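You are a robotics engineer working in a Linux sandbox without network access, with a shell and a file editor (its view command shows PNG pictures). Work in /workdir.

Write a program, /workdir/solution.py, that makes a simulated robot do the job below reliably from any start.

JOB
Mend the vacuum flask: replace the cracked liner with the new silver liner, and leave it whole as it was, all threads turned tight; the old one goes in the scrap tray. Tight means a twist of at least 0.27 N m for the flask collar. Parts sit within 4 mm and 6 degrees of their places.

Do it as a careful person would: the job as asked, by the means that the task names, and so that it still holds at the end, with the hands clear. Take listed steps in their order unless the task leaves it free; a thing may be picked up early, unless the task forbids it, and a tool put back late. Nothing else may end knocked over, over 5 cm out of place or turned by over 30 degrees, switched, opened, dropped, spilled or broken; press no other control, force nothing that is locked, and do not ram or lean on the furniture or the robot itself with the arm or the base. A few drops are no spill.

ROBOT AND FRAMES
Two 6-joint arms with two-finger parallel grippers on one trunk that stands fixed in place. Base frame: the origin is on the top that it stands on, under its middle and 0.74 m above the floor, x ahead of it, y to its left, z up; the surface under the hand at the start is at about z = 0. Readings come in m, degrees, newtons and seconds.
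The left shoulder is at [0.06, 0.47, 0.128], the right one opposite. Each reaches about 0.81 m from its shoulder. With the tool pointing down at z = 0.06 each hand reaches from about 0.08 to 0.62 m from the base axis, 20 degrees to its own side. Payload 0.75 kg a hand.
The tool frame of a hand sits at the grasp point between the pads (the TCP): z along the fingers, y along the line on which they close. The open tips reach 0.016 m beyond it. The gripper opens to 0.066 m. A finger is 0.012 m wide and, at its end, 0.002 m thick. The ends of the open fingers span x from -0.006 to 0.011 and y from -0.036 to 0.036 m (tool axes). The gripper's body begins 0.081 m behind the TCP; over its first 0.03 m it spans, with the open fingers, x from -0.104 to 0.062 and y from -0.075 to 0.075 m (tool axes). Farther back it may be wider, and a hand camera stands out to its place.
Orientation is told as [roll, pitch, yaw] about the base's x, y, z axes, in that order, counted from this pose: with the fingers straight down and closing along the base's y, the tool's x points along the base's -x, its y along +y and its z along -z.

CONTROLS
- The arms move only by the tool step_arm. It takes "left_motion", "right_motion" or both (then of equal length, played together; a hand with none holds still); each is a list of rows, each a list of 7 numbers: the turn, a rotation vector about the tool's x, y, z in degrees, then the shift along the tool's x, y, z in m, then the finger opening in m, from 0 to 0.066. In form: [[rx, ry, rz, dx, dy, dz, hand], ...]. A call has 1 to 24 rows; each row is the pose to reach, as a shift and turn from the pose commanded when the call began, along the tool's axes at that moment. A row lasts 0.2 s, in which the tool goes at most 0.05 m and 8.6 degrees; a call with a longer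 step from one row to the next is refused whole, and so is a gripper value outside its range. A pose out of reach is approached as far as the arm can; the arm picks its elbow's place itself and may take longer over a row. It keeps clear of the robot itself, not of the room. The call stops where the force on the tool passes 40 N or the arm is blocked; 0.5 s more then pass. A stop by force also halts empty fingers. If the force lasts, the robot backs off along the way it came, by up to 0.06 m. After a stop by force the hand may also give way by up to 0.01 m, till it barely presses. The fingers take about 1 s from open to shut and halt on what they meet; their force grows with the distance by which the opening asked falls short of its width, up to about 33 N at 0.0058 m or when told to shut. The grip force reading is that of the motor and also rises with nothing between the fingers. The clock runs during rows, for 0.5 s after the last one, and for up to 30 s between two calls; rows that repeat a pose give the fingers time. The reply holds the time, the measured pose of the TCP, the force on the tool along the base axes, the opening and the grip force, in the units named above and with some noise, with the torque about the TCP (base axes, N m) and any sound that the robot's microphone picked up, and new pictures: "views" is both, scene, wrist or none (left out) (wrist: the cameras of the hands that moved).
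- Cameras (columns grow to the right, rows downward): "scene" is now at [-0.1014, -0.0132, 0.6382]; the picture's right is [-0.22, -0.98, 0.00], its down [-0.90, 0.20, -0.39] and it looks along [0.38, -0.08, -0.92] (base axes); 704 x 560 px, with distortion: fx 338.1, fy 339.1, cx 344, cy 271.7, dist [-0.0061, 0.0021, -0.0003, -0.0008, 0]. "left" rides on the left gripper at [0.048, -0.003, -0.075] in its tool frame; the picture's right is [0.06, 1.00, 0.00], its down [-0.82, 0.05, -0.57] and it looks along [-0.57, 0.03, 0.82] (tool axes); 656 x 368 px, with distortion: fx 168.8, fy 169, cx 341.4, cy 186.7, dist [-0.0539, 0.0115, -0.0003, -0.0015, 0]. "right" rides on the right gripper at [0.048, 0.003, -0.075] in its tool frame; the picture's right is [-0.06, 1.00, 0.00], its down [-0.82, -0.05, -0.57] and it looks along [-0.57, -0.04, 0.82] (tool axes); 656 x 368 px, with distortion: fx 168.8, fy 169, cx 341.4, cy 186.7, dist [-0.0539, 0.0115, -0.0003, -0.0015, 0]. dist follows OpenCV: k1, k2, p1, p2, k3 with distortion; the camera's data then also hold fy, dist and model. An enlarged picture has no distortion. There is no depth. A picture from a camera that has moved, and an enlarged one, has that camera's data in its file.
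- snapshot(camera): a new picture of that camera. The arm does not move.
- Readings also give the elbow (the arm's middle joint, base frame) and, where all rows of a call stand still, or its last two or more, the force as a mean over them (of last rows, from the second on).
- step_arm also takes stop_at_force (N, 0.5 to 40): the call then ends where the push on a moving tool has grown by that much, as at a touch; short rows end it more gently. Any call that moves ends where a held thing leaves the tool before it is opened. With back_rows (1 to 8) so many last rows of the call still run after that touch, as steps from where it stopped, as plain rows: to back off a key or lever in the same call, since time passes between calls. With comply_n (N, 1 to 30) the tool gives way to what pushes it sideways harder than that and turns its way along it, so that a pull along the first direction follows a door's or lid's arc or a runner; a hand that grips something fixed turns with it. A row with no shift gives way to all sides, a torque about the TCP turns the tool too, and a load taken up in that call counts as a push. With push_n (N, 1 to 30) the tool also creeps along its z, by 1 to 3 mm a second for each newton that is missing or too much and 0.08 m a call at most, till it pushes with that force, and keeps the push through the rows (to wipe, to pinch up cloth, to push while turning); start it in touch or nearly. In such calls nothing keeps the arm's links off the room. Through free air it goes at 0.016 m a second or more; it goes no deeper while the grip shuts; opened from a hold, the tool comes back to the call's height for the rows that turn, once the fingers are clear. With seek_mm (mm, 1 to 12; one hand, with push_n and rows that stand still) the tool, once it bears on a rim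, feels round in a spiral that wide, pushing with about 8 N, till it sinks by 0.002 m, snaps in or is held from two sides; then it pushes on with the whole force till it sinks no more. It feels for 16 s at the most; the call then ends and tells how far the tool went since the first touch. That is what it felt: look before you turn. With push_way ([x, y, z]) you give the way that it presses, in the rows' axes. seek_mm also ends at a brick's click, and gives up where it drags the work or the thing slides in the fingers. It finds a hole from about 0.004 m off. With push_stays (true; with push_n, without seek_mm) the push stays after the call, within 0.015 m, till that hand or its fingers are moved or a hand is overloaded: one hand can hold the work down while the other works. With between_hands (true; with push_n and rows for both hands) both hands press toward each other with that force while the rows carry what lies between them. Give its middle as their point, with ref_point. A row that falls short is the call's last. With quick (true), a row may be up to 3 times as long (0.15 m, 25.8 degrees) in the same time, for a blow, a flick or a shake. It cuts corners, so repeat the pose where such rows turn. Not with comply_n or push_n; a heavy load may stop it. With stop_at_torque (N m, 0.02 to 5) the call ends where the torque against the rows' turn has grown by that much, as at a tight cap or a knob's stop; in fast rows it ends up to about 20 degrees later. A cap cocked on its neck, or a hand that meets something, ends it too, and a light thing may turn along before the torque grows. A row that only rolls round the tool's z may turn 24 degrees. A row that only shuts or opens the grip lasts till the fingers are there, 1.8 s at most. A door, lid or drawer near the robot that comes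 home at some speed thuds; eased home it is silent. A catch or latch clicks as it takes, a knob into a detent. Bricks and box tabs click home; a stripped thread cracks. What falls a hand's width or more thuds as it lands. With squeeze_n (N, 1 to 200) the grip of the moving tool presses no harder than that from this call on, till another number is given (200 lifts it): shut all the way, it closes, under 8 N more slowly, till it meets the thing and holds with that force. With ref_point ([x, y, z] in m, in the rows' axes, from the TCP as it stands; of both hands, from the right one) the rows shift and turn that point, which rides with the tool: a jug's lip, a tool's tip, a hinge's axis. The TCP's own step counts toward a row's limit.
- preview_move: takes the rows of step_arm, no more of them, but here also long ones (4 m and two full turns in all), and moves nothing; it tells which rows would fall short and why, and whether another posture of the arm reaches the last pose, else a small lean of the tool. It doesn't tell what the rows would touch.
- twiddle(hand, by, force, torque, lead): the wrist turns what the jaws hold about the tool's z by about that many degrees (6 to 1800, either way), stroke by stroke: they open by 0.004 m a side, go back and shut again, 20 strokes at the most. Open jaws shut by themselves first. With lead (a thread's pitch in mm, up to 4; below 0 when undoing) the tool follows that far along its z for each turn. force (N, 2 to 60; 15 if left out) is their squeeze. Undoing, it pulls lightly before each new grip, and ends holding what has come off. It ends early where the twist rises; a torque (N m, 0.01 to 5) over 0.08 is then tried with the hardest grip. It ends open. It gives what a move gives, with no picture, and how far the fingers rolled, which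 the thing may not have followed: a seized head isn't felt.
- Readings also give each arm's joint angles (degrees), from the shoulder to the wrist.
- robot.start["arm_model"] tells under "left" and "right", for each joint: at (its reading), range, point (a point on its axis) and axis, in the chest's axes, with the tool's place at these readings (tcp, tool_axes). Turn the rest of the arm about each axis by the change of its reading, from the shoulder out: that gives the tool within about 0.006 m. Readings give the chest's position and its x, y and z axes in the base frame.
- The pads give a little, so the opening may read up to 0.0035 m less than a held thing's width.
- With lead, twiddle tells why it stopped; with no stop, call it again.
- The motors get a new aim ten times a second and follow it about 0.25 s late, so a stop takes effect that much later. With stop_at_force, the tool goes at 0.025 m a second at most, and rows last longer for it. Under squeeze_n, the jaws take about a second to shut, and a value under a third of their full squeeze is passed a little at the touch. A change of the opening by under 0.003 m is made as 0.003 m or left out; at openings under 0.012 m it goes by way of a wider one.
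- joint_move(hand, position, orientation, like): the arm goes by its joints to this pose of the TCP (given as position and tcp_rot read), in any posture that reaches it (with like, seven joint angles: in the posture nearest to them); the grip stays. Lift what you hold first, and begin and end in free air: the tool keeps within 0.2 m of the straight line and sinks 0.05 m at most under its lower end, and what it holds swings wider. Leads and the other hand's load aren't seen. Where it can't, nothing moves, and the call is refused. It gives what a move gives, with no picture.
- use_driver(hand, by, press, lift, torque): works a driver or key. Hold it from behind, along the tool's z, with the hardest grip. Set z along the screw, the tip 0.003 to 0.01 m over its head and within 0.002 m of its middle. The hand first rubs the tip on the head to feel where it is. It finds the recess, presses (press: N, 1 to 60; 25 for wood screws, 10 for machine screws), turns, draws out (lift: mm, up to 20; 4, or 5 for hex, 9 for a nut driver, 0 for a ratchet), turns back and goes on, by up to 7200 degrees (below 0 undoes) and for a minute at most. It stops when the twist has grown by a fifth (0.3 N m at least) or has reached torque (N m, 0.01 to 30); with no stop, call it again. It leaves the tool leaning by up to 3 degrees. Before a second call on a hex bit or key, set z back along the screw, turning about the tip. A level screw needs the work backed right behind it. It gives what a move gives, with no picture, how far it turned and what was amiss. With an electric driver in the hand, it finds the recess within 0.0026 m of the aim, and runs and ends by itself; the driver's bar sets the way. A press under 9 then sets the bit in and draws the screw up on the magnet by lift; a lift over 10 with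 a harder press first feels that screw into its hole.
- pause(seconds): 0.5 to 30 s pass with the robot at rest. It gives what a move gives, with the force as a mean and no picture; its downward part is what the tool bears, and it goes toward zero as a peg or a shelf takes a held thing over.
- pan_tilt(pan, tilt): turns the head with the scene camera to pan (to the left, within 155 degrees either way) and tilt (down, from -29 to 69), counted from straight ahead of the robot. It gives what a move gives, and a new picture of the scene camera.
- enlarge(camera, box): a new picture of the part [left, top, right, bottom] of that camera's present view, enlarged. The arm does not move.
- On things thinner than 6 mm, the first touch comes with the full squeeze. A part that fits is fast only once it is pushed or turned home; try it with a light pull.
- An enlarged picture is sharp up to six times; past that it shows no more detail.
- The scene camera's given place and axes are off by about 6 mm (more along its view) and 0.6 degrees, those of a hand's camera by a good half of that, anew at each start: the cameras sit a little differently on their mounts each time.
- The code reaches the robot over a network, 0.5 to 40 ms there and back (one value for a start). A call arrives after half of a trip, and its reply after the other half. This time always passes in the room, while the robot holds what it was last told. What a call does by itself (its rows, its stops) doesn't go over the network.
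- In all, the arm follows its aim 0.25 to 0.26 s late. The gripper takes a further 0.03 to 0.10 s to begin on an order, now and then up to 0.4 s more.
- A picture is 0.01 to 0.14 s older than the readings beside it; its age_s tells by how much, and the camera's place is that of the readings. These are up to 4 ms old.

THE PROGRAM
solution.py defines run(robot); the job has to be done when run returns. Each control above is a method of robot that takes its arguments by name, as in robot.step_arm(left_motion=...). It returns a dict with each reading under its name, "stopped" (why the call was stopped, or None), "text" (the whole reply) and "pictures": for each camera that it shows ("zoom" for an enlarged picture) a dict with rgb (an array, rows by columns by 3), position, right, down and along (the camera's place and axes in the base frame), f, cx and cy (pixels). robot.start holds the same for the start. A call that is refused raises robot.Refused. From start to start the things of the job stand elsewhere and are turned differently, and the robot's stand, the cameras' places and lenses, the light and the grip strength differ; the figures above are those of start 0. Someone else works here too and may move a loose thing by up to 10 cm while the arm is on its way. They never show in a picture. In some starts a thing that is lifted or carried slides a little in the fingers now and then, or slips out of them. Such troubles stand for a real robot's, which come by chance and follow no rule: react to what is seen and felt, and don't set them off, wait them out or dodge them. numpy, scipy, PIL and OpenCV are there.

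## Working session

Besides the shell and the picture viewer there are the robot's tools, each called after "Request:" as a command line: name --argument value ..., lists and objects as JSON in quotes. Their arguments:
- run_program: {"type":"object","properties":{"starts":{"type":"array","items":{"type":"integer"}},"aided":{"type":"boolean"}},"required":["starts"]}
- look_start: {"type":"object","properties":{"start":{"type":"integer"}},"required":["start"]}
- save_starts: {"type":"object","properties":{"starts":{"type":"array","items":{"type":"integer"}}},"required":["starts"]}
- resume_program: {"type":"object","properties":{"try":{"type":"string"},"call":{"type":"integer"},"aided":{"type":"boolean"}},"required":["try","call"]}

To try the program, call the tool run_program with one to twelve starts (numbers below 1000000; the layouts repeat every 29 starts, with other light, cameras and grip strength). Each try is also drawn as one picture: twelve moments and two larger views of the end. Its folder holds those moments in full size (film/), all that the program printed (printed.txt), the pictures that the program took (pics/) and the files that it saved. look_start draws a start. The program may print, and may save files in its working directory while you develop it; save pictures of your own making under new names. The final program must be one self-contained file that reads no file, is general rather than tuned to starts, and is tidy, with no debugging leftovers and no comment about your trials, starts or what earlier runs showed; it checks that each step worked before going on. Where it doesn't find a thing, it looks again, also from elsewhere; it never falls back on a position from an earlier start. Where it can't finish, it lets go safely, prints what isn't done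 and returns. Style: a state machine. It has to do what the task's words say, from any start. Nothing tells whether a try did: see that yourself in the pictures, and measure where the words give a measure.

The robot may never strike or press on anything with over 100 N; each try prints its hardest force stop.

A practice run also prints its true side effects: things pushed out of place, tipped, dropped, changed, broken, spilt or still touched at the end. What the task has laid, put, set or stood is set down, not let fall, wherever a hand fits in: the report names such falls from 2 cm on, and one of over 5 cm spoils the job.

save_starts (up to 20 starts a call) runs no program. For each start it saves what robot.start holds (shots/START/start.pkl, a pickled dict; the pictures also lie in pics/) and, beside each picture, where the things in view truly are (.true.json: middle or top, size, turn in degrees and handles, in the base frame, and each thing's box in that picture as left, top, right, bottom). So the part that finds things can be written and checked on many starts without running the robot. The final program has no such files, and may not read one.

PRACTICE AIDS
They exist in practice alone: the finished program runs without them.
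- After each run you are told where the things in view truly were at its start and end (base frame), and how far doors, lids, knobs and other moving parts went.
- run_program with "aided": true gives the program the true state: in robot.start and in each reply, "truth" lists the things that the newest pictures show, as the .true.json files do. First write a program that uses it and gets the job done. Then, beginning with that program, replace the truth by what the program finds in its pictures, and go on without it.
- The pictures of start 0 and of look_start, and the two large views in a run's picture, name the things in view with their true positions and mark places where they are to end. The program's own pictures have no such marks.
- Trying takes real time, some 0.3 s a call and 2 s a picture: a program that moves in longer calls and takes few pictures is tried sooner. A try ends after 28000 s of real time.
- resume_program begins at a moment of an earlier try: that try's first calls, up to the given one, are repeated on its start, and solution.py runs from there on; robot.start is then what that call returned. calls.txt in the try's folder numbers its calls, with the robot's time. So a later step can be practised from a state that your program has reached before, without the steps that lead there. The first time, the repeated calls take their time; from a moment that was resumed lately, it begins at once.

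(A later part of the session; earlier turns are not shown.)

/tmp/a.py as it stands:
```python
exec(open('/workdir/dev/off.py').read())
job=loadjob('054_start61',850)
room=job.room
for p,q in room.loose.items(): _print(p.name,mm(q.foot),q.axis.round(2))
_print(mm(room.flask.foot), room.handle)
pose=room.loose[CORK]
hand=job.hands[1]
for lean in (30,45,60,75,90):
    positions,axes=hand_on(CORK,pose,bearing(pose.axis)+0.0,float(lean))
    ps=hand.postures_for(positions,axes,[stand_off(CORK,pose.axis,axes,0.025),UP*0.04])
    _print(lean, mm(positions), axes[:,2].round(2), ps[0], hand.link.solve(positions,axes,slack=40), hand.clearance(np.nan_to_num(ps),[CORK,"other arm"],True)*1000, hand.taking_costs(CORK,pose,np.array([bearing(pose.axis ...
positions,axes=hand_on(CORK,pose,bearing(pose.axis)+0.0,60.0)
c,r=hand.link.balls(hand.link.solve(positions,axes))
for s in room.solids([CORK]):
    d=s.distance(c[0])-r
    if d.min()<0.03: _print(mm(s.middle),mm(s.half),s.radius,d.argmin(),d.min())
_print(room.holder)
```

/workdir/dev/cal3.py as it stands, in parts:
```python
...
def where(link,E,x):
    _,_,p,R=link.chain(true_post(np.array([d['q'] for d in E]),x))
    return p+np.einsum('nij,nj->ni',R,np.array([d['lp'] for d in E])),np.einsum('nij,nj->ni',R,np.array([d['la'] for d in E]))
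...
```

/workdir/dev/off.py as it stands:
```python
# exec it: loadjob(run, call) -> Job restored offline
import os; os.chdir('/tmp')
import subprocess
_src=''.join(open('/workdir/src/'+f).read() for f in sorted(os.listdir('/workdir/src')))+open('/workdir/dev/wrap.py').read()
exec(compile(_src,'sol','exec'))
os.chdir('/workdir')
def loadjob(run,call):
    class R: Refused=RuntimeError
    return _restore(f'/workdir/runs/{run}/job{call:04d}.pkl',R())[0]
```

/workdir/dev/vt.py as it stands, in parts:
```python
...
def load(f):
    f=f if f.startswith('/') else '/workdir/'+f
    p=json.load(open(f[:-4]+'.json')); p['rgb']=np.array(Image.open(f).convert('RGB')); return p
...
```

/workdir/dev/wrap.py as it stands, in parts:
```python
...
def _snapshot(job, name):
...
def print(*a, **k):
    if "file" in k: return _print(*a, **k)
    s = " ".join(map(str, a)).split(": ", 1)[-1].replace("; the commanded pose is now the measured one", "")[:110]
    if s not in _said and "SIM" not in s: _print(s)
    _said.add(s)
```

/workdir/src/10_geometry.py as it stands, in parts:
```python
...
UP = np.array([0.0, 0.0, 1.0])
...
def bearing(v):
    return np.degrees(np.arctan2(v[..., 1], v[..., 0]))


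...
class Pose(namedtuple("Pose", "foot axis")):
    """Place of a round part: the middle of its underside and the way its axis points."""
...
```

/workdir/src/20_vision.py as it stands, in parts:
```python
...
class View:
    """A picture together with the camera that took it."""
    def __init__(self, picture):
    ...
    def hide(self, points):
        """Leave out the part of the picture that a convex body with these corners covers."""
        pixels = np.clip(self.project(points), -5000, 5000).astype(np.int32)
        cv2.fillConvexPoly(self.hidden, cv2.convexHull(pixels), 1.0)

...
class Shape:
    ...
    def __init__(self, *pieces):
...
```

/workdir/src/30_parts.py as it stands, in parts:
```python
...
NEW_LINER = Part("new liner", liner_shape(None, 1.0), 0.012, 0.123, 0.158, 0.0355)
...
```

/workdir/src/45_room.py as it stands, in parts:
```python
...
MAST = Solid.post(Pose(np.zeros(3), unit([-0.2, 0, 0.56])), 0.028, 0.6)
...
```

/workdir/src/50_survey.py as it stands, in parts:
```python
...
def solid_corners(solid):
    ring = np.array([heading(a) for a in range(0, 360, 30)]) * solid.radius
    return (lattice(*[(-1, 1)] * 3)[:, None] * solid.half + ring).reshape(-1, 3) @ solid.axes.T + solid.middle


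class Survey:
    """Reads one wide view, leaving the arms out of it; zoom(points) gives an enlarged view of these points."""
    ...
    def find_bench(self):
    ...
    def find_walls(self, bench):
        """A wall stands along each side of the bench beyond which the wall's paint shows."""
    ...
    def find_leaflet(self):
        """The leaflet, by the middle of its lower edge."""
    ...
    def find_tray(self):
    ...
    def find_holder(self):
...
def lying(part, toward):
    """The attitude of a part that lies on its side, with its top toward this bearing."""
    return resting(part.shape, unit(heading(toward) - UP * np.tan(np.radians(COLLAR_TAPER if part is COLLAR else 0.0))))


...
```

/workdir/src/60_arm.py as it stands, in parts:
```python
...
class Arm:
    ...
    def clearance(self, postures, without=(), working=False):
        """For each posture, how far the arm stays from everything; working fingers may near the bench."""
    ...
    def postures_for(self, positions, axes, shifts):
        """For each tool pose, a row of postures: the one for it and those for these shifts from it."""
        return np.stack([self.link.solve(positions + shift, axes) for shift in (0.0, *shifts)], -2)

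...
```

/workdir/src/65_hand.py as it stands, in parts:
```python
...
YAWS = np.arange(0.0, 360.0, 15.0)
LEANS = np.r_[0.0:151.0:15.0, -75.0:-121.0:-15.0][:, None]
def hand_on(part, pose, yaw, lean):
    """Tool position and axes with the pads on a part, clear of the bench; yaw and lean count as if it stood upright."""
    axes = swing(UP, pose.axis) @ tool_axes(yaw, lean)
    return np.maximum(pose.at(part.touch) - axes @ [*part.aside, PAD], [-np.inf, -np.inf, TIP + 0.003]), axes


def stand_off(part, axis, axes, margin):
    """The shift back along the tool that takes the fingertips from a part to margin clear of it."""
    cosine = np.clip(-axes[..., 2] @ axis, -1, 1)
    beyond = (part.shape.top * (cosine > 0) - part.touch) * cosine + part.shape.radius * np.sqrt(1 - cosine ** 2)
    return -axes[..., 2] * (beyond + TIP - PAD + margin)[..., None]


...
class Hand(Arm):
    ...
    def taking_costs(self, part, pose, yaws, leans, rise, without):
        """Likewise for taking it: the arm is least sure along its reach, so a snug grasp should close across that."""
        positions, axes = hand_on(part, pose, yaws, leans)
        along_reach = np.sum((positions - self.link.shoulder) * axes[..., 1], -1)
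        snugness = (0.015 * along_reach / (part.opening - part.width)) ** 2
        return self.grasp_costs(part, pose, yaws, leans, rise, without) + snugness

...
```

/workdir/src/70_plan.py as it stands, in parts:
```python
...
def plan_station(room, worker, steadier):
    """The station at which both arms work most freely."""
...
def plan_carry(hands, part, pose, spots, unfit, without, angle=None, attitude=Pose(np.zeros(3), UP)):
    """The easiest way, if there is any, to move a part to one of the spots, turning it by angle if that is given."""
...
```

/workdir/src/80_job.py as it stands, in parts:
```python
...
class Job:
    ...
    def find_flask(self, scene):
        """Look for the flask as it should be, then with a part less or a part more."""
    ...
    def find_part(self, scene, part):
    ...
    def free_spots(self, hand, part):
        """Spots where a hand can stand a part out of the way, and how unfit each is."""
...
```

```bash
cd /workdir && cmp solution.py dev/solution_068.py && echo unchanged; cat runs/068_start24/pics/005_scene.json | head -c 700; echo; cat runs/068_start24/pics/006_zoom.json | head -c 700; echo; ls runs/068_start24/pics | grep png | head -30 | tr '\n' ' '; echo; grep -n "class Rig" -A62 solution.py; ls -d runs/062_* | tr '\n' ' '; ls runs/062_start116/job* 2>/dev/null | head -8; grep -n "^LEANS\|^YAWS\|^NEW_LINER\|^FLASK\|^SEAL" -A1 solution.py; grep -n "def hand_on(" -A14 solution.py;  grep -n "def strain" -A32 solution.py
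```

```text
unchanged
{"position": [-0.1019, -0.0001, 0.6368], "right": [-0.0004, -1.0, 0.0], "down": [-0.9315, 0.0004, -0.3638], "along": [0.3638, -0.0002, -0.9315], "f": 370.7, "cx": 344.0, "cy": 271.7, "fy": 371.8, "dist": [-0.0061, 0.0021, -0.0003, -0.0008, 0], "model": "radial", "age_s": 0.034}
{"position": [-0.1019, -0.0001, 0.6368], "right": [-0.0005, -1.0, 0.0], "down": [-0.9315, 0.0005, -0.3638], "along": [0.3638, -0.0002, -0.9315], "f": 1123.9, "cx": 424.3, "cy": 441.0, "age_s": 0.035}
000_left.png 000_right.png 000_scene.png 005_scene.png 006_zoom.png 007_zoom.png 009_zoom.png 010_zoom.png 011_zoom.png 012_zoom.png 014_zoom.png 015_zoom.png 017_zoom.png 019_zoom.png 020_zoom.png 023_zoom.png 027_zoom.png 029_zoom.png 032_zoom.png 034_zoom.png 035_zoom.png 038_zoom.png 040_zoom.png 043_zoom.png 046_scene.png 047_zoom.png 048_zoom.png 064_scene.png 065_zoom.png 066_zoom.png 
1058:class Rig:
1059-    """The robot with its newest readings."""
1060-
1061-    def __init__(self, robot):
1062-        self.robot = robot
1063-        self.readings = robot.start
1064-
1065-    def call(self, control, **arguments):
1066-        try:
1067-            reply = getattr(self.robot, control)(**arguments)
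1068-        except self.robot.Refused as refusal:
1069-            raise Trouble(f"{control} was refused: {refusal}") from refusal
1070-        if "left_position" in reply:
1071-            self.readings = reply
1072-        return reply
1073-
1074-    def look(self, pan, tilt):
1075-        return View(self.call("pan_tilt", pan=float(pan), tilt=float(tilt))["pictures"]["scene"])
1076-
1077-    def zoom(self, camera, view, points):
1078-        """An enlarged picture of the part of a camera's view that holds these points; of all of it for None."""
1079-        size = np.array([view.width, view.height], float)
1080-        pixels = np.array([0 * size, size]) if points is None else view.project(points)
1081-        low, high = np.clip(pixels.min(0), 0, size), np.clip(pixels.max(0), 0, size)
1082-        half = size / 2 * np.clip(np.max((high - low) / size), 0.17, 1.0)
1083-        middle = np.clip((low + high) / 2, half, size - half)
1084-        box = [int(round(v)) for v in (*(middle - half), *(middle + half))]
1085-        return View(self.call("enlarge", camera=camera, box=box)["pictures"]["zoom"])
1086-
1087-
1088-def tightness(gaps):
1089-    """A cost that rises from 0 at a roomy gap to 1 at none."""
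1090-    return (np.maximum(ROOMY - gaps, 0) / ROOMY) ** 2
1091-
1092-
1093-def ball_gaps(centres, radii, other_centres, other_radii):
1094-    """The least gap between two sets of balls, for each of a row of such sets."""
1095-    squares = (np.sum(centres ** 2, -1)[..., None] + np.sum(other_centres ** 2, -1)[:, None]
1096-               - 2 * centres @ other_centres.transpose(0, 2, 1))
1097-    return np.min(np.sqrt(np.maximum(squares, 0)) - radii[:, None] - other_radii, axis=(1, 2))
1098-
1099-
1100-def effort_of(changes):
1101-    """The size of changes of posture, in which the wrist's joints count for less."""
1102-    return np.linalg.norm(changes * [1, 1, 1, 0.5, 0.5, 0.3], axis=-1)
1103-
1104-
1105-def way_length(corners):
1106-    return float(effort_of(np.diff(corners, axis=0)).sum())
1107-
1108-
1109-def densely(corners, step):
1110-    """Postures along a way, about step degrees apart."""
1111-    legs = [np.linspace(a, b, 2 + int(way_length([a, b]) / step))[1:] for a, b in zip(corners, corners[1:])]
1112-    return np.concatenate([[corners[0]], *legs])
1113-
1114-
1115-def is_posture(posture):
1116-    return not np.isnan(posture).any()
1117-
1118-
1119-ROOMY, TOO_CLOSE, BLOCKED = 0.035, 0.006, 1e6
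1120-
runs/062_start100 runs/062_start101 runs/062_start102 runs/062_start103 runs/062_start104 runs/062_start105 runs/062_start106 runs/062_start116 runs/062_start118 runs/062_start89 runs/062_start98 runs/062_start99 runs/062_start116/job0000.pkl
runs/062_start116/job0002.pkl
runs/062_start116/job0007.pkl
runs/062_start116/job0018.pkl
runs/062_start116/job0030.pkl
runs/062_start116/job0033.pkl
runs/062_start116/job0066.pkl
runs/062_start116/job0071.pkl
577:SEAL_SHAPE = Shape(in_mm("orange", (18.55, 0, 0.3), (25.35, 0, 0.3), (25.35, 12, 0.3), (18.55, 12, 0.3)))
578-
--
588:NEW_LINER = Part("new liner", liner_shape(None, 1.0), 0.012, 0.123, 0.158, 0.0355)
589-COLLAR = Part("collar", COLLAR_SHAPE, 0.123, 0.065, 0.060, 0.0485)
--
595:SEAL = Part("seal", SEAL_SHAPE, 0.154, 0.034, 0.015, 0.006, 0.0035, (0.0035, 0.0224), 0.022, 12)
596:SEAL_ACROSS = SEAL._replace(touch=0.0085, width=0.039, give=0.014, aside=(0.003, 0.0), opening=OPEN, squeeze=3)
597:SEAL_LAP = 0.007
598-
--
610:FLASK = CUP._replace(name="flask", shape=stacked(CASING, COLLAR, CUP), seat=0.0, touch=CUP.seat + CUP.touch)
611-
--
1457:YAWS = np.arange(0.0, 360.0, 15.0)
1458:LEANS = np.r_[0.0:151.0:15.0, -75.0:-121.0:-15.0][:, None]
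1459-
1461:def hand_on(part, pose, yaw, lean):
1462-    """Tool position and axes with the pads on a part, clear of the bench; yaw and lean count as if it stood upright."""
1463-    axes = swing(UP, pose.axis) @ tool_axes(yaw, lean)
1464-    return np.maximum(pose.at(part.touch) - axes @ [*part.aside, PAD], [-np.inf, -np.inf, TIP + 0.003]), axes
1465-
1466-
1467-def stand_off(part, axis, axes, margin):
1468-    """The shift back along the tool that takes the fingertips from a part to margin clear of it."""
1469-    cosine = np.clip(-axes[..., 2] @ axis, -1, 1)
1470-    beyond = (part.shape.top * (cosine > 0) - part.touch) * cosine + part.shape.radius * np.sqrt(1 - cosine ** 2)
1471-    return -axes[..., 2] * (beyond + TIP - PAD + margin)[..., None]
1472-
1473-
1474-def hand_on_handle(foot, handle, skew, lean):
1475-    """Tool position and axes with the pads on the handle, coming skew degrees aside from straight at the flask."""
1219:    def strain(self, postures, without=()):
1220-        """For each row of postures, how near it comes to obstacles, joint limits and shunned postures, or inf."""
1221-        able = np.all(np.abs(postures - postures[..., :1, :])[..., :5] < 50, (-1, -2))
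1222-        rows = postures[able]
1223-        spare = np.minimum(rows - LOWEST, HIGHEST - rows).min((-1, -2))
1224-        gaps = self.clearance(rows.reshape(-1, 6), without, working=True).reshape(rows.shape[:2]).min(-1)
1225-        costs = np.full(able.shape, np.inf)
1226-        costs[able] = np.where(gaps > TOO_CLOSE, 2 * tightness(gaps) + tightness(0.002 * spare), np.inf)
1227-        for posture in self.shunned:
1228-            costs[able] += 0.4 * np.exp(-(effort_of(rows - posture).min(-1) / 16) ** 2)
1229-        return costs
1230-
1231-    def shun(self):
1232-        """Prefer other postures to the present one, in which something went wrong."""
1233-        self.shunned.append(self.posture)
1234-
1235-    def hindrance(self, way):
1236-        """A way's length plus a cost for its tight places; over BLOCKED if it is not free."""
1237-        gaps = self.clearance(densely(way, 2.0))
1238-        free = gaps.min() > min(TOO_CLOSE, gaps[0] - 0.003, gaps[-1] - 0.003)
1239-        return way_length(way) + 100 * np.sum(tightness(gaps)) + (0 if free else BLOCKED)
1240-
1241-    def plain_ways(self, start, goal):
1242-        """The straight way, and those on which the tool rises and the arm is drawn in or stretched out."""
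1243-
1244-        def shifted(posture, height, reach=(0.0, 1.0)):
1245-            _, wrist, position, axes = self.link.chain(posture)
1246-            radius = norm((wrist - self.link.shoulder)[:2])
1247-            shift = heading(posture[0]) * (np.clip(radius, *reach) - radius) + UP * max(height - position[2], 0)
1248-            return self.link.solve(position + shift, axes, slack=3)
1249-
1250-        ways = [[start, goal]]
1251-        for height in (0.0, 0.1, 0.15, 0.2, 0.24, 0.27, 0.3, 0.34, 0.38, 0.42, 0.46):
```

```bash
cd /workdir && python3 - <<'E'
from PIL import Image, ImageDraw
import glob,os
fs=sorted(glob.glob('runs/068_start20/pics/*_zoom.png'))
fs=[f for f in fs if os.path.basename(f)[:3].isdigit() and 262<=int(os.path.basename(f).split('_')[0])<=340]
print([os.path.basename(f) for f in fs])
W=Image.new('RGB',(6*260,((len(fs)+5)//6)*220))
for i,f in enumerate(fs):
    im=Image.open(f).convert('RGB'); im.thumbnail((260,220)); ImageDraw.Draw(im).text((3,3),os.path.basename(f),fill=(255,255,0))
    W.paste(im,((i%6)*260,(i//6)*220))
W.save('dev/seal20.png')
E
```

```text
['262_zoom.png', '266_zoom.png', '281_zoom.png', '286_zoom.png', '287_zoom.png', '292_zoom.png', '304_zoom.png', '320_zoom.png', '321_zoom.png', '322_zoom.png', '323_zoom.png', '324_zoom.png', '326_zoom.png', '329_zoom.png', '333_zoom.png', '337_zoom.png']
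```

View /workdir/dev/seal20.png

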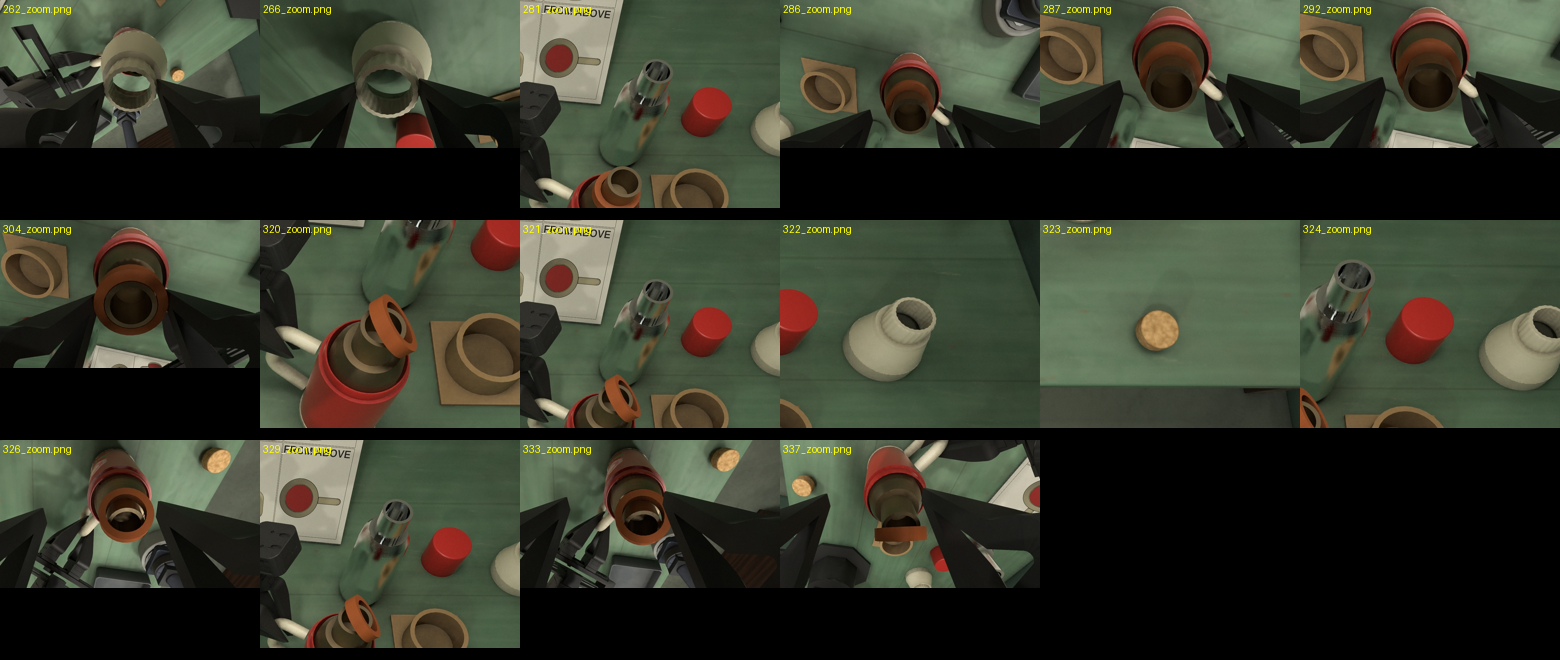

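```bash
cd /workdir && cat > dev/t24.py <<'E'
exec(open('/workdir/dev/off.py').read())
import json, glob, time
from PIL import Image
def pic(p):
    d=json.load(open(p+'.json')); d={k:(np.array(v) if isinstance(v,list) else v) for k,v in d.items()}
    d['rgb']=np.array(Image.open(p+'.png').convert('RGB')); return d
D='/workdir/runs/068_start24/pics/'
job=loadjob('062_start116',66)
room=job.room; room.__init__()
zs=iter(sorted(glob.glob(D+'0[01]*_zoom.png')))
view=View(pic(D+'005_scene')); view.hide(solid_corners(MAST))
sc=Survey(view,lambda pts: view,room,job.hands); job.scene=sc
room.bench=sc.find_bench(); room.walls=sc.find_walls(room.bench); room.leaflet=sc.find_leaflet()
room.tray=sc.find_tray(); room.holder=sc.find_holder()
print(job.find_flask(sc), job.find_part(sc,NEW_LINER))
np.set_printoptions(precision=3)
print(room.bench,room.leaflet,room.tray,room.holder,room.flask,room.handle,room.loose[NEW_LINER],sep='\n')
job.steadier,job.worker=job.hands if room.tray.middle[1]>0 else job.hands[::-1]
job.station=plan_station(room,job.worker,job.steadier); print(job.station)
E
cat dev/t24.py > /tmp/a.py; cat >> /tmp/a.py <<'E'
pose=room.loose[NEW_LINER]; part=NEW_LINER
spots,unfit=job.free_spots(job.worker,part)
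for w in ([],['flask'],['leaflet'],['holder'],['tray'],['flask','leaflet']):
    for h in job.hands:
        c=h.taking_costs(part,pose,bearing(pose.axis)+YAWS,LEANS,0.04,[part,'other arm']+w)
        print(w,h.side,[(int(LEANS[l,0]),int(YAWS[y]),round(c[l,y],1)) for l,y in zip(*np.where(np.isfinite(c)))][:14])
    p=plan_carry(job.hands,part,pose,spots,unfit,[part,'other arm']+w); print('   plan',p and (p.hand.side,p.yaw,p.lean,p.target))
E
time python3 /tmp/a.py; grep -n "def press" -A22 src/6*.py
```

```text
True True
Patch(middle=array([ 0.3 , -0.01,  0.  ]), yaw=np.float64(-0.375)) Patch(middle=array([0.373, 0.052, 0.   ]), 
Station(foot=array([ 0.08, -0.14,  0.  ]), handle=np.float64(51.87787744728543))
[] left []
[] right []
   plan None
['flask'] left []
['flask'] right []
['leaflet'] left []
['leaflet'] right []
['holder'] left []
['holder'] right []
['tray'] left []
['tray'] right []
['flask', 'leaflet'] left []
['flask', 'leaflet'] right []
src/65_hand.py:185:    def press(self, point, axes, gap, force):
src/65_hand.py-186-        """Press the fingertips on a point till it pushes back with this force or snaps home; tells if it snapped."""
src/65_hand.py-187-        position = point - axes @ [0.003, 0, TIP]
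src/65_hand.py-188-        self.approach(position, axes, -0.02 * axes[:, 2])
src/65_hand.py-189-        self.grip(gap)
src/65_hand.py-190-        self.slide(position - 0.006 * axes[:, 2], axes, within=0.001)
src/65_hand.py-191-        for _ in range(18):
src/65_hand.py-192-            snapped = "snap" in self.lean_on(0.003)["text"]
src/65_hand.py-193-            if snapped or norm(self.reading("ft_force")) > force:
src/65_hand.py-194-                break
src/65_hand.py-195-        self.relax()
src/65_hand.py-196-        self.feel(position - 0.02 * axes[:, 2], step=0.02, give=0.02)
src/65_hand.py-197-        self.grip(OPEN)
src/65_hand.py-198-        return snapped
real	0m31.616s
user	0m28.742s
sys	0m0.495s
```

```bash
cd /workdir && sed -i 's/^import json, glob, time/import json, glob, time; print=_print/' dev/t24.py && cat dev/t24.py > /tmp/a.py; cat >> /tmp/a.py <<'E'
import gzip
pose=room.loose[NEW_LINER]; part=NEW_LINER
for h in job.hands:
    positions,axes=hand_on(part,pose,bearing(pose.axis)+YAWS,LEANS)
    level=np.abs(axes[...,2,1])<0.2
    shifts=[stand_off(part,pose.axis,axes,0.025),UP*0.04]
    P=h.postures_for(np.where(level[...,None],positions,np.nan),axes,shifts)
    for l,y in zip(*np.where(level)):
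        if axes[l,y,2,2]>0.1: continue
        p=P[l,y]
        g=None
        if np.isfinite(p).all():
            g=[(w,(h.clearance(p,[part,'other arm']+w,working=True)*1000).round()) for w in ([],['flask'],['flask','leaflet','holder','tray'])]
        print(h.side,LEANS[l,0],YAWS[y],p[0].round(),np.isfinite(p).all(1),g)
E
time python3 /tmp/a.py; grep -n "def clearance" -A34 src/60_arm.py; grep -n "def postures_for" -A16 src/60_arm.py; grep -n "^LOWEST\|^HIGHEST" src/*.py
```

```text
True True
Patch(middle=array([ 0.3 , -0.01,  0.  ]), yaw=np.float64(-0.375))
Patch(middle=array([0.373, 0.052, 0.   ]), yaw=np.float64(-86.25))
Patch(middle=array([0.145, 0.238, 0.   ]), yaw=np.float64(-59.375))
Patch(middle=array([ 0.181, -0.273,  0.   ]), yaw=np.float64(0.0))
Pose(foot=array([0.169, 0.029, 0.   ]), axis=array([0., 0., 1.]))
262.0
Pose(foot=array([0.56 , 0.272, 0.032]), axis=array([0.966, 0.258, 0.   ]))
Station(foot=array([ 0.08, -0.14,  0.  ]), handle=np.float64(51.87787744728543))
left 0.0 0.0 [nan nan nan nan nan nan] [False False False] None
left 0.0 180.0 [nan nan nan nan nan nan] [False False False] None
left 15.0 0.0 [nan nan nan nan nan nan] [False False False] None
left 30.0 0.0 [nan nan nan nan nan nan] [False False False] None
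left 45.0 0.0 [nan nan nan nan nan nan] [False False False] None
left 60.0 0.0 [nan nan nan nan nan nan] [False False False] None
left 75.0 0.0 [nan nan nan nan nan nan] [False False False] None
left 90.0 0.0 [nan nan nan nan nan nan] [False False False] None
left 105.0 0.0 [nan nan nan nan nan nan] [False False False] None
left 120.0 0.0 [-19.  69.  26.  20.  62. -40.] [ True  True  True] [([], array([-81., -13., -81.])), (['flask'], array([-81., -13., -81.])), (['flask', 'leaflet', 'holder', 'tray'], array([-81., -13., -81.]))]
left 135.0 0.0 [-21.  60.  49.  42.  41. -62.] [ True  True  True] [([], array([-56., -28., -56.])), (['flask'], array([-56., -28., -56.])), (['flask', 'leaflet', 'holder', 'tray'], array([-56.,  35., -56.]))]
left 150.0 0.0 [ -24.   59.   61.   82.   34. -100.] [ True  True  True] [([], array([-57., -35., -57.])), (['flask'], array([-57., -35., -57.])), (['flask', 'leaflet', 'holder', 'tray'], array([-57.,  35., -57.]))]
left -75.0 180.0 [nan nan nan nan nan nan] [False False False] None
left -90.0 180.0 [nan nan nan nan nan nan] [False False False] None
left -105.0 180.0 [nan nan nan nan nan nan] [False False False] None
left -120.0 180.0 [-19.  68.  29.  20.  61. 140.] [ True  True  True] [([], array([-57.,  10., -57.])), (['flask'], array([-57.,  10., -57.])), (['flask', 'leaflet', 'holder', 'tray'], array([-57.,  10., -57.]))]
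right 0.0 0.0 [nan nan nan nan nan nan] [False False False] None
right 0.0 180.0 [nan nan nan nan nan nan] [False False False] None
right 15.0 0.0 [nan nan nan nan nan nan] [False False False] None
right 30.0 0.0 [nan nan nan nan nan nan] [False False False] None
right 45.0 0.0 [nan nan nan nan nan nan] [False False False] None
right 60.0 0.0 [nan nan nan nan nan nan] [False False False] None
right 75.0 0.0 [nan nan nan nan nan nan] [False False False] None
right 90.0 0.0 [nan nan nan nan nan nan] [False False False] None
right 105.0 0.0 [nan nan nan nan nan nan] [False False False] None
right 120.0 0.0 [nan nan nan nan nan nan] [False False False] None
right 135.0 0.0 [nan nan nan nan nan nan] [False False False] None
right 150.0 0.0 [nan nan nan nan nan nan] [False False False] None
right -75.0 180.0 [nan nan nan nan nan nan] [False False False] None
right -90.0 180.0 [nan nan nan nan nan nan] [False False False] None
right -105.0 180.0 [nan nan nan nan nan nan] [False False False] None
right -120.0 180.0 [nan nan nan nan nan nan] [False False False] None
152:    def clearance(self, postures, without=(), working=False):
153-        """For each posture, how far the arm stays from everything; working fingers may near the bench."""
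154-        if len(postures) > 1000:
155-            return np.concatenate([self.clearance(half, without, working) for half in np.array_split(postures, 2)])
156-        centres, radii = self.link.balls(postures, OPEN, self.load)
157-        hand = len(LINK_RADII) + len(GRIPPER)
158-        gaps = centres[..., 2] - radii
159-        gaps[:, hand:] = ROOMY if working else 2 * gaps[:, hand:]
160-        gaps = np.minimum(gaps, self.room.distance(centres, without) - radii).min(-1)
161-        body = slice(len(LINK_RADII) + 2, None)
162-        gaps = np.minimum(gaps, ball_gaps(centres[:, body], radii[body], centres[:, :9], radii[:9]) + 0.02)
163-        if "other arm" in without:
164-            return gaps
165-        other = self.other
166-        return np.minimum(gaps, ball_gaps(centres, radii, *other.link.balls(other.posture, other.gap, other.load)))
167-
168-    def postures_for(self, positions, axes, shifts):
169-        """For each tool pose, a row of postures: the one for it and those for these shifts from it."""
170-        return np.stack([self.link.solve(positions + shift, axes) for shift in (0.0, *shifts)], -2)
171-
172-    def strain(self, postures, without=()):
173-        """For each row of postures, how near it comes to obstacles, joint limits and shunned postures, or inf."""
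174-        able = np.all(np.abs(postures - postures[..., :1, :])[..., :5] < 50, (-1, -2))
175-        rows = postures[able]
176-        spare = np.minimum(rows - LOWEST, HIGHEST - rows).min((-1, -2))
177-        gaps = self.clearance(rows.reshape(-1, 6), without, working=True).reshape(rows.shape[:2]).min(-1)
178-        costs = np.full(able.shape, np.inf)
179-        costs[able] = np.where(gaps > TOO_CLOSE, 2 * tightness(gaps) + tightness(0.002 * spare), np.inf)
180-        for posture in self.shunned:
181-            costs[able] += 0.4 * np.exp(-(effort_of(rows - posture).min(-1) / 16) ** 2)
182-        return costs
183-
184-    def shun(self):
185-        """Prefer other postures to the present one, in which something went wrong."""
186-        self.shunned.append(self.posture)
168:    def postures_for(self, positions, axes, shifts):
169-        """For each tool pose, a row of postures: the one for it and those for these shifts from it."""
170-        return np.stack([self.link.solve(positions + shift, axes) for shift in (0.0, *shifts)], -2)
171-
172-    def strain(self, postures, without=()):
173-        """For each row of postures, how near it comes to obstacles, joint limits and shunned postures, or inf."""
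174-        able = np.all(np.abs(postures - postures[..., :1, :])[..., :5] < 50, (-1, -2))
175-        rows = postures[able]
176-        spare = np.minimum(rows - LOWEST, HIGHEST - rows).min((-1, -2))
177-        gaps = self.clearance(rows.reshape(-1, 6), without, working=True).reshape(rows.shape[:2]).min(-1)
178-        costs = np.full(able.shape, np.inf)
179-        costs[able] = np.where(gaps > TOO_CLOSE, 2 * tightness(gaps) + tightness(0.002 * spare), np.inf)
180-        for posture in self.shunned:
181-            costs[able] += 0.4 * np.exp(-(effort_of(rows - posture).min(-1) / 16) ** 2)
182-        return costs
183-
184-    def shun(self):
src/40_linkage.py:14:LOWEST = np.array([-170.0, -88.0, 16.0, -170.0, 8.0, -170.0])
src/40_linkage.py:15:HIGHEST = np.array([170.0, 78.0, 162.0, 170.0, 122.0, 170.0])
real	0m27.706s
user	0m25.645s
sys	0m0.281s
```

```bash
cd /workdir && python3 - <<'E'
from PIL import Image, ImageDraw
import glob,os
fs=sorted(glob.glob('runs/068_start24/pics/*_zoom.png'))
fs=[f for f in fs if int(os.path.basename(f).split('_')[0])<=15 or 46<=int(os.path.basename(f).split('_')[0])<=76][:20]
W=Image.new('RGB',(5*300,((len(fs)+4)//5)*240))
for i,f in enumerate(fs):
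    im=Image.open(f).convert('RGB'); im.thumbnail((300,240)); ImageDraw.Draw(im).text((3,3),os.path.basename(f),fill=(255,255,0))
    W.paste(im,((i%5)*300,(i//5)*240))
W.save('dev/z24.png')
E
grep -n "def guesses" -B40 -A62 src/50_survey.py; grep -n "^SEEN\|FOUND =" src/*.py
```

```text
136-            rim, ways = placed(points, places), placed(outward, places * [0, 0, 1])
137-            rim[..., 2] = TRAY_RIM * (np.sum((self.view.origin - rim) * ways, -1) < 0)
138-            return self.contrast(grey, rim - ways * gap, rim + ways * gap)
139-
140-        return self.on_bench("tray", score, np.array([0.015, 0.015, 10]), 9, 0.35)
141-
142-    def find_holder(self):
143-        brown = self.tinted((0.42, -0.15), 0.2)
144-        ring = np.array([heading(a) for a in range(0, 360, 20)])
145-
146-        def score(places, level):
147-            return self.contrast(brown, placed(ring * 0.032 + UP * 0.025, places), placed(ring * 0.085, places))
148-
149-        return self.on_bench("holder", score, np.array([0.012, 0.012, 0]), 0, 0.5)
150-
151-    def scan(self, shape, attitudes, without, count):
152-        """The likeliest poses, best first, of a round thing resting on the bench in one of these attitudes."""
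153-        room, tile = self.room, 0.1
154-        step, blur = (0.004, 1.6) if len(attitudes) < 3 else (0.007, 2.4)
155-        shifts = lattice(*[np.arange(-tile / 2, tile / 2, step)] * 2, [0.0])
156-        found = []
157-        for middle in bench_lattice(room, tile, -tile / 2):
158-            free = shifts[(room.from_bench_edge(middle + shifts) > 0)
159-                          & (room.distance(middle + shifts + UP * 0.02, without) > 0.5 * shape.radius)]
160-            for attitude in attitudes if len(free) else ():
161-                pose = Pose(middle + attitude.foot, attitude.axis)
162-                line = outline_in(self.view, shape, pose, spacing=shape.radius / 5, whole=True)
163-                points = line.points + free[:, None]
164-                core = self.view.project(free[:, None] + pose.at(np.linspace(0.2, 1, 6)[:, None] * shape.top))
165-                scores = (agreement(self.view, line, self.view.project(points), blur)
166-                          * np.minimum(1.3 - sample(self.bench, core).mean(-1), 1))
167-                found.append((scores.max(), Pose(pose.foot + free[np.argmax(scores)], pose.axis)))
168-        poses = []
169-        for score, pose in sorted(found, key=lambda entry: -entry[0]):
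170-            if score > 0.1 and len(poses) < count and all(
171-                    norm(pose.at(shape.top / 2) - other.at(shape.top / 2)) > 0.04 or pose.axis @ other.axis < 0.5
172-                    for other in poses):
173-                poses.append(pose)
174-        return poses
175-
176:    def guesses(self, shape, known, kinds, without):
177-        """Poses that are worth a closer look: the known one, then the likeliest in each kind of attitude."""
178-        if known is not None:
179-            yield known
180-        for attitudes in kinds:
181-            yield from self.scan(shape, attitudes, without, 3)
182-
183-    def closer_look(self, shape, guess, blockers=()):
184-        """Fit a thing on the bench in an enlarged view; gives the view, the fit, and the pose in which it rests."""
185-        view = self.zoom(envelope(shape, guess, 0.05))
186-        view.cast = self.view.cast
187-        fit = fit_shape(view, shape, guess, 0.015, 1.0 + 5.0 * norm(guess.axis[:2]), 0.01, blockers)
188-        return view, fit, levelled(view, shape, fit.pose, guess, shape.top / 2)
189-
190-    def is_bare(self, spots, radius):
191-        """Whether bare bench shows all round each of these spots."""
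192-        disc = lattice(*[np.linspace(-radius, radius, 9)] * 2, [0.0])
193-        pixels = self.view.project(spots[:, None] + disc[np.linalg.norm(disc, axis=1) <= radius * 1.01])
194-        return np.mean((sample(self.tinted((0, 0), 0.12), pixels) > 0.3) & self.view.shows(pixels), -1) > 0.93
195-
196-
197-def levelled(view, shape, pose, like, height):
198-    """A fitted pose given the slope and level of another, so that its point at this height still shows where it did.
199-
200-    A lying thing that clearly slopes otherwise is taken to be propped up, with its lower end on the bench."""
201-    if 10 < like.tilt < 170 and abs(pose.tilt - like.tilt) > 8:
202-        like = resting(shape, pose.axis)
203-    axis = heading(bearing(pose.axis)) * norm(like.axis[:2]) + UP * like.axis[2]
204-    return Pose(view.on_level(view.project(pose.at(height)), like.at(height)[2]) - axis * height, axis)
205-
206-
207-def renewed(known, seen):
208-    """A patch as it is seen now, unless that lies too far from where it was."""
209-    return seen if seen and (known is None or norm(seen.middle - known.middle) < 0.15) else known
210-
211-
212-def resting(shape, axis):
213-    """The attitude of a round thing that rests over the origin with its axis pointing this way."""
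214-    return Pose(UP * shape.underhang(axis) - axis * [1, 1, 0] * shape.top / 2, axis)
215-
216-
217-def lying(part, toward):
218-    """The attitude of a part that lies on its side, with its top toward this bearing."""
219-    return resting(part.shape, unit(heading(toward) - UP * np.tan(np.radians(COLLAR_TAPER if part is COLLAR else 0.0))))
220-
221-
222-def attitudes_of(part):
223-    """The kinds of attitude in which a part can rest: standing, upside down and lying."""
224-    kinds = [[resting(part.shape, UP)], [resting(part.shape, -UP)], [lying(part, a) for a in range(0, 360, 15)]]
225-    return kinds[:1 if part is SEAL else 3]
226-
227-
228-def find_handle(view, pose, blockers):
229-    """The bearing at which the flask's handle shows best as a pale ridge, and how clearly it does."""
230-    bearings = np.arange(0, 360, 1.0)
231-    bar = np.array([(0.052, 0.111), (0.062, 0.111), (0.072, 0.109), (0.081, 0.101), (0.084, 0.09), (0.084, 0.075),
232-                    (0.084, 0.06), (0.081, 0.045), (0.07, 0.036), (0.058, 0.035)])
233-    points = heading(bearings)[:, None] * bar[:, :1] + pose.at(bar[:, 1:])
234-    aside = unit(np.cross(np.gradient(points, axis=1), view.origin - points)) * HANDLE_RADIUS
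235-    blur = max(0.0012 * view.f[0] / view.depth(pose.at(0.08)), 0.7)
236-    left, *inner, right = (view.sample(view.project(points + aside * s), blur) for s in (-1.7, -0.5, 0.5, 1.7))
237-    ridge = np.log((np.minimum(*inner).min(-1) + 10) / (np.maximum(left.min(-1), right.min(-1)) + 10))
238-    seen = view.shows(view.project(points))
```

View /workdir/dev/z24.png

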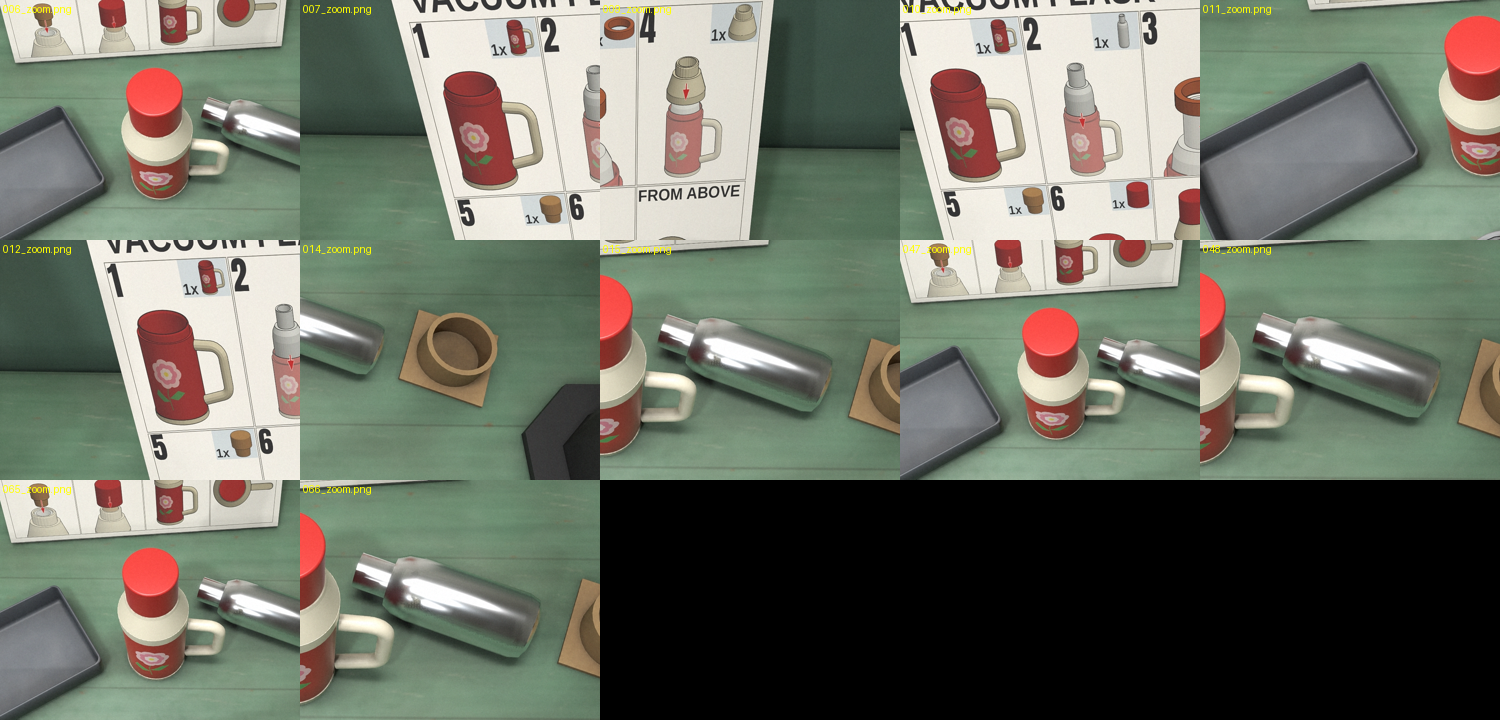

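```bash
cd /workdir && python3 - <<'E'
s=open('dev/t24.py').read()
s=s.replace("print(job.find_flask(sc), job.find_part(sc,NEW_LINER))","""sc.zoom=lambda pts: View(pic(D+'006_zoom')); print(job.find_flask(sc))
sc.zoom=lambda pts: View(pic(D+'015_zoom'))
g=lying(NEW_LINER,69.0); room.loose[NEW_LINER]=Pose(g.foot+[0.222,-0.121,0],g.axis); job.doubted={NEW_LINER}; print(job.find_part(sc,NEW_LINER))""")
s+="\nos.chdir('/workdir/dev'); _S['n']=9024; _snapshot(job,'make_handy'); os.chdir('/workdir')\n"
open('dev/t24.py','w').write(s)
E
cat dev/t24.py > /tmp/a.py; cat >> /tmp/a.py <<'E'
pose=room.loose[NEW_LINER]; part=NEW_LINER
for h in job.hands:
    positions,axes=hand_on(part,pose,bearing(pose.axis)+YAWS,LEANS)
    level=np.abs(axes[...,2,1])<0.2
    shifts=[stand_off(part,pose.axis,axes,0.025),UP*0.04]
    P=h.postures_for(np.where(level[...,None],positions,np.nan),axes,shifts)
    for l,y in zip(*np.where(level)):
        p=P[l,y]
        if np.isfinite(p).all():
            g=[(''.join(x[0] for x in w),(h.clearance(p,[part,'other arm']+w,working=True)*1000).round().astype(int).tolist()) for w in ([],['flask'],['leaflet'],['flask','leaflet','holder','tray'])]
            print(h.side,LEANS[l,0],YAWS[y],p[0].round(),g)
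spots,unfit=job.free_spots(job.worker,part)
for w in ([],['flask'],['leaflet']):
    p=plan_carry(job.hands,part,pose,spots,unfit,[part,'other arm']+w); print(w,'   plan',p and (p.hand.side,p.yaw,p.lean,p.target))
E
time python3 /tmp/a.py
```

```text
True
True
Patch(middle=array([ 0.3 , -0.01,  0.  ]), yaw=np.float64(-0.375))
Patch(middle=array([0.373, 0.052, 0.   ]), yaw=np.float64(-86.25))
Patch(middle=array([0.145, 0.238, 0.   ]), yaw=np.float64(-59.375))
Patch(middle=array([ 0.181, -0.273,  0.   ]), yaw=np.float64(0.0))
Pose(foot=array([0.168, 0.028, 0.   ]), axis=array([0., 0., 1.]))
262.0
Pose(foot=array([ 0.194, -0.199,  0.032]), axis=array([0.362, 0.932, 0.   ]))
Station(foot=array([ 0.06, -0.14,  0.  ]), handle=np.float64(60.00000000000006))
Traceback (most recent call last):
  File "/tmp/a.py", line 23, in <module>
    os.chdir('/workdir/dev'); _S['n']=9024; _snapshot(job,'make_handy'); os.chdir('/workdir')
                                            ~~~~~~~~~^^^^^^^^^^^^^^^^^^
  File "sol", line 2563, in _snapshot
_pickle.PicklingError: Can't pickle <function <lambda> at 0x7f439422dc60>: attribute lookup <lambda> on __main__ failed

real	0m9.773s
user	0m8.191s
sys	0m0.429s
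```

```bash
cd /workdir && sed -i '/_snapshot/d' dev/t24.py /tmp/a.py && rm -f dev/job9024.pkl && time python3 /tmp/a.py | tail -n +11
```

```text
left 0.0 0.0 [ -51.   60.   88. -114.   76.  -29.] [('', [-76, -76, -36]), ('f', [-76, -76, -36]), ('l', [-76, -76, -36]), ('flht', [-76, -76, -36])]
left 0.0 180.0 [ -51.   59.   89. -114.   76.  150.] [('', [-36, -36, 4]), ('f', [-36, -36, 4]), ('l', [-36, -36, 4]), ('flht', [-36, -36, 4])]
left 15.0 0.0 [ -52.   52.   90. -104.   61.  -39.] [('', [-44, -29, -4]), ('f', [-44, -29, -4]), ('l', [-44, -29, -4]), ('flht', [-44, -29, -4])]
left 15.0 180.0 [ -52.   68.   84. -122.   91.  155.] [('', [-59, -74, -19]), ('f', [-59, -74, -19]), ('l', [-59, -74, -19]), ('flht', [-59, -74, -19])]
left 30.0 0.0 [-54.  46.  88. -86.  48. -57.] [('', [-9, 21, 2]), ('f', [-9, 24, 31]), ('l', [-9, 21, 2]), ('flht', [-9, 24, 31])]
left 45.0 0.0 [-58.  44.  82. -58.  43. -85.] [('', [-8, 16, -6]), ('f', [28, 35, 35]), ('l', [-8, 16, -6]), ('flht', [28, 35, 35])]
left 60.0 0.0 [ -62.   45.   72.  -30.   49. -113.] [('', [-13, 6, -6]), ('f', [35, 35, 35]), ('l', [-13, 6, -6]), ('flht', [35, 35, 35])]
left 75.0 0.0 [ -66.   49.   59.  -11.   63. -130.] [('', [-13, 0, -1]), ('f', [35, 35, 35]), ('l', [-13, 0, -1]), ('flht', [35, 35, 35])]
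left 90.0 0.0 [ -70.   58.   42.    1.   82. -139.] [('', [-5, 7, 7]), ('f', [35, 35, 35]), ('l', [-5, 7, 7]), ('flht', [35, 35, 35])]
left -75.0 180.0 [-67.  50.  58. -11.  63.  49.] [('', [-13, 0, -1]), ('f', [35, 35, 35]), ('l', [-13, 0, -1]), ('flht', [35, 35, 35])]
left -90.0 180.0 [-71.  59.  40.   1.  82.  41.] [('', [-3, 9, 9]), ('f', [35, 35, 35]), ('l', [-3, 9, 9]), ('flht', [35, 35, 35])]
right 75.0 0.0 [66. 49. 59.  2. 87. -7.] [('', [-13, 0, -1]), ('f', [35, 35, 35]), ('l', [-13, 0, -1]), ('flht', [35, 35, 35])]
right 90.0 0.0 [65. 38. 76.  2. 66. -7.] [('', [-5, 7, 7]), ('f', [35, 35, 35]), ('l', [-5, 7, 7]), ('flht', [35, 35, 35])]
right 105.0 0.0 [65. 30. 92.  4. 44. -9.] [('', [5, 35, 24]), ('f', [35, 35, 35]), ('l', [5, 35, 24]), ('flht', [35, 35, 35])]
right 120.0 0.0 [ 64.  25. 105.   9.  21. -13.] [('', [5, 35, 18]), ('f', [35, 35, 35]), ('l', [5, 35, 18]), ('flht', [35, 35, 35])]
right -120.0 180.0 [ 64.  24. 106.   9.  20. 166.] [('', [4, 35, 18]), ('f', [35, 35, 35]), ('l', [4, 35, 18]), ('flht', [35, 35, 35])]
[]    plan None
['flask']    plan ('right', np.float64(68.75655304067918), np.float64(75.0), Pose(foot=array([ 0.34, -0.5 ,  0.  ]), axis=array([0., 0., 1.])))
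['leaflet']    plan None
real	0m9.775s
user	0m9.238s
sys	0m0.318s
```

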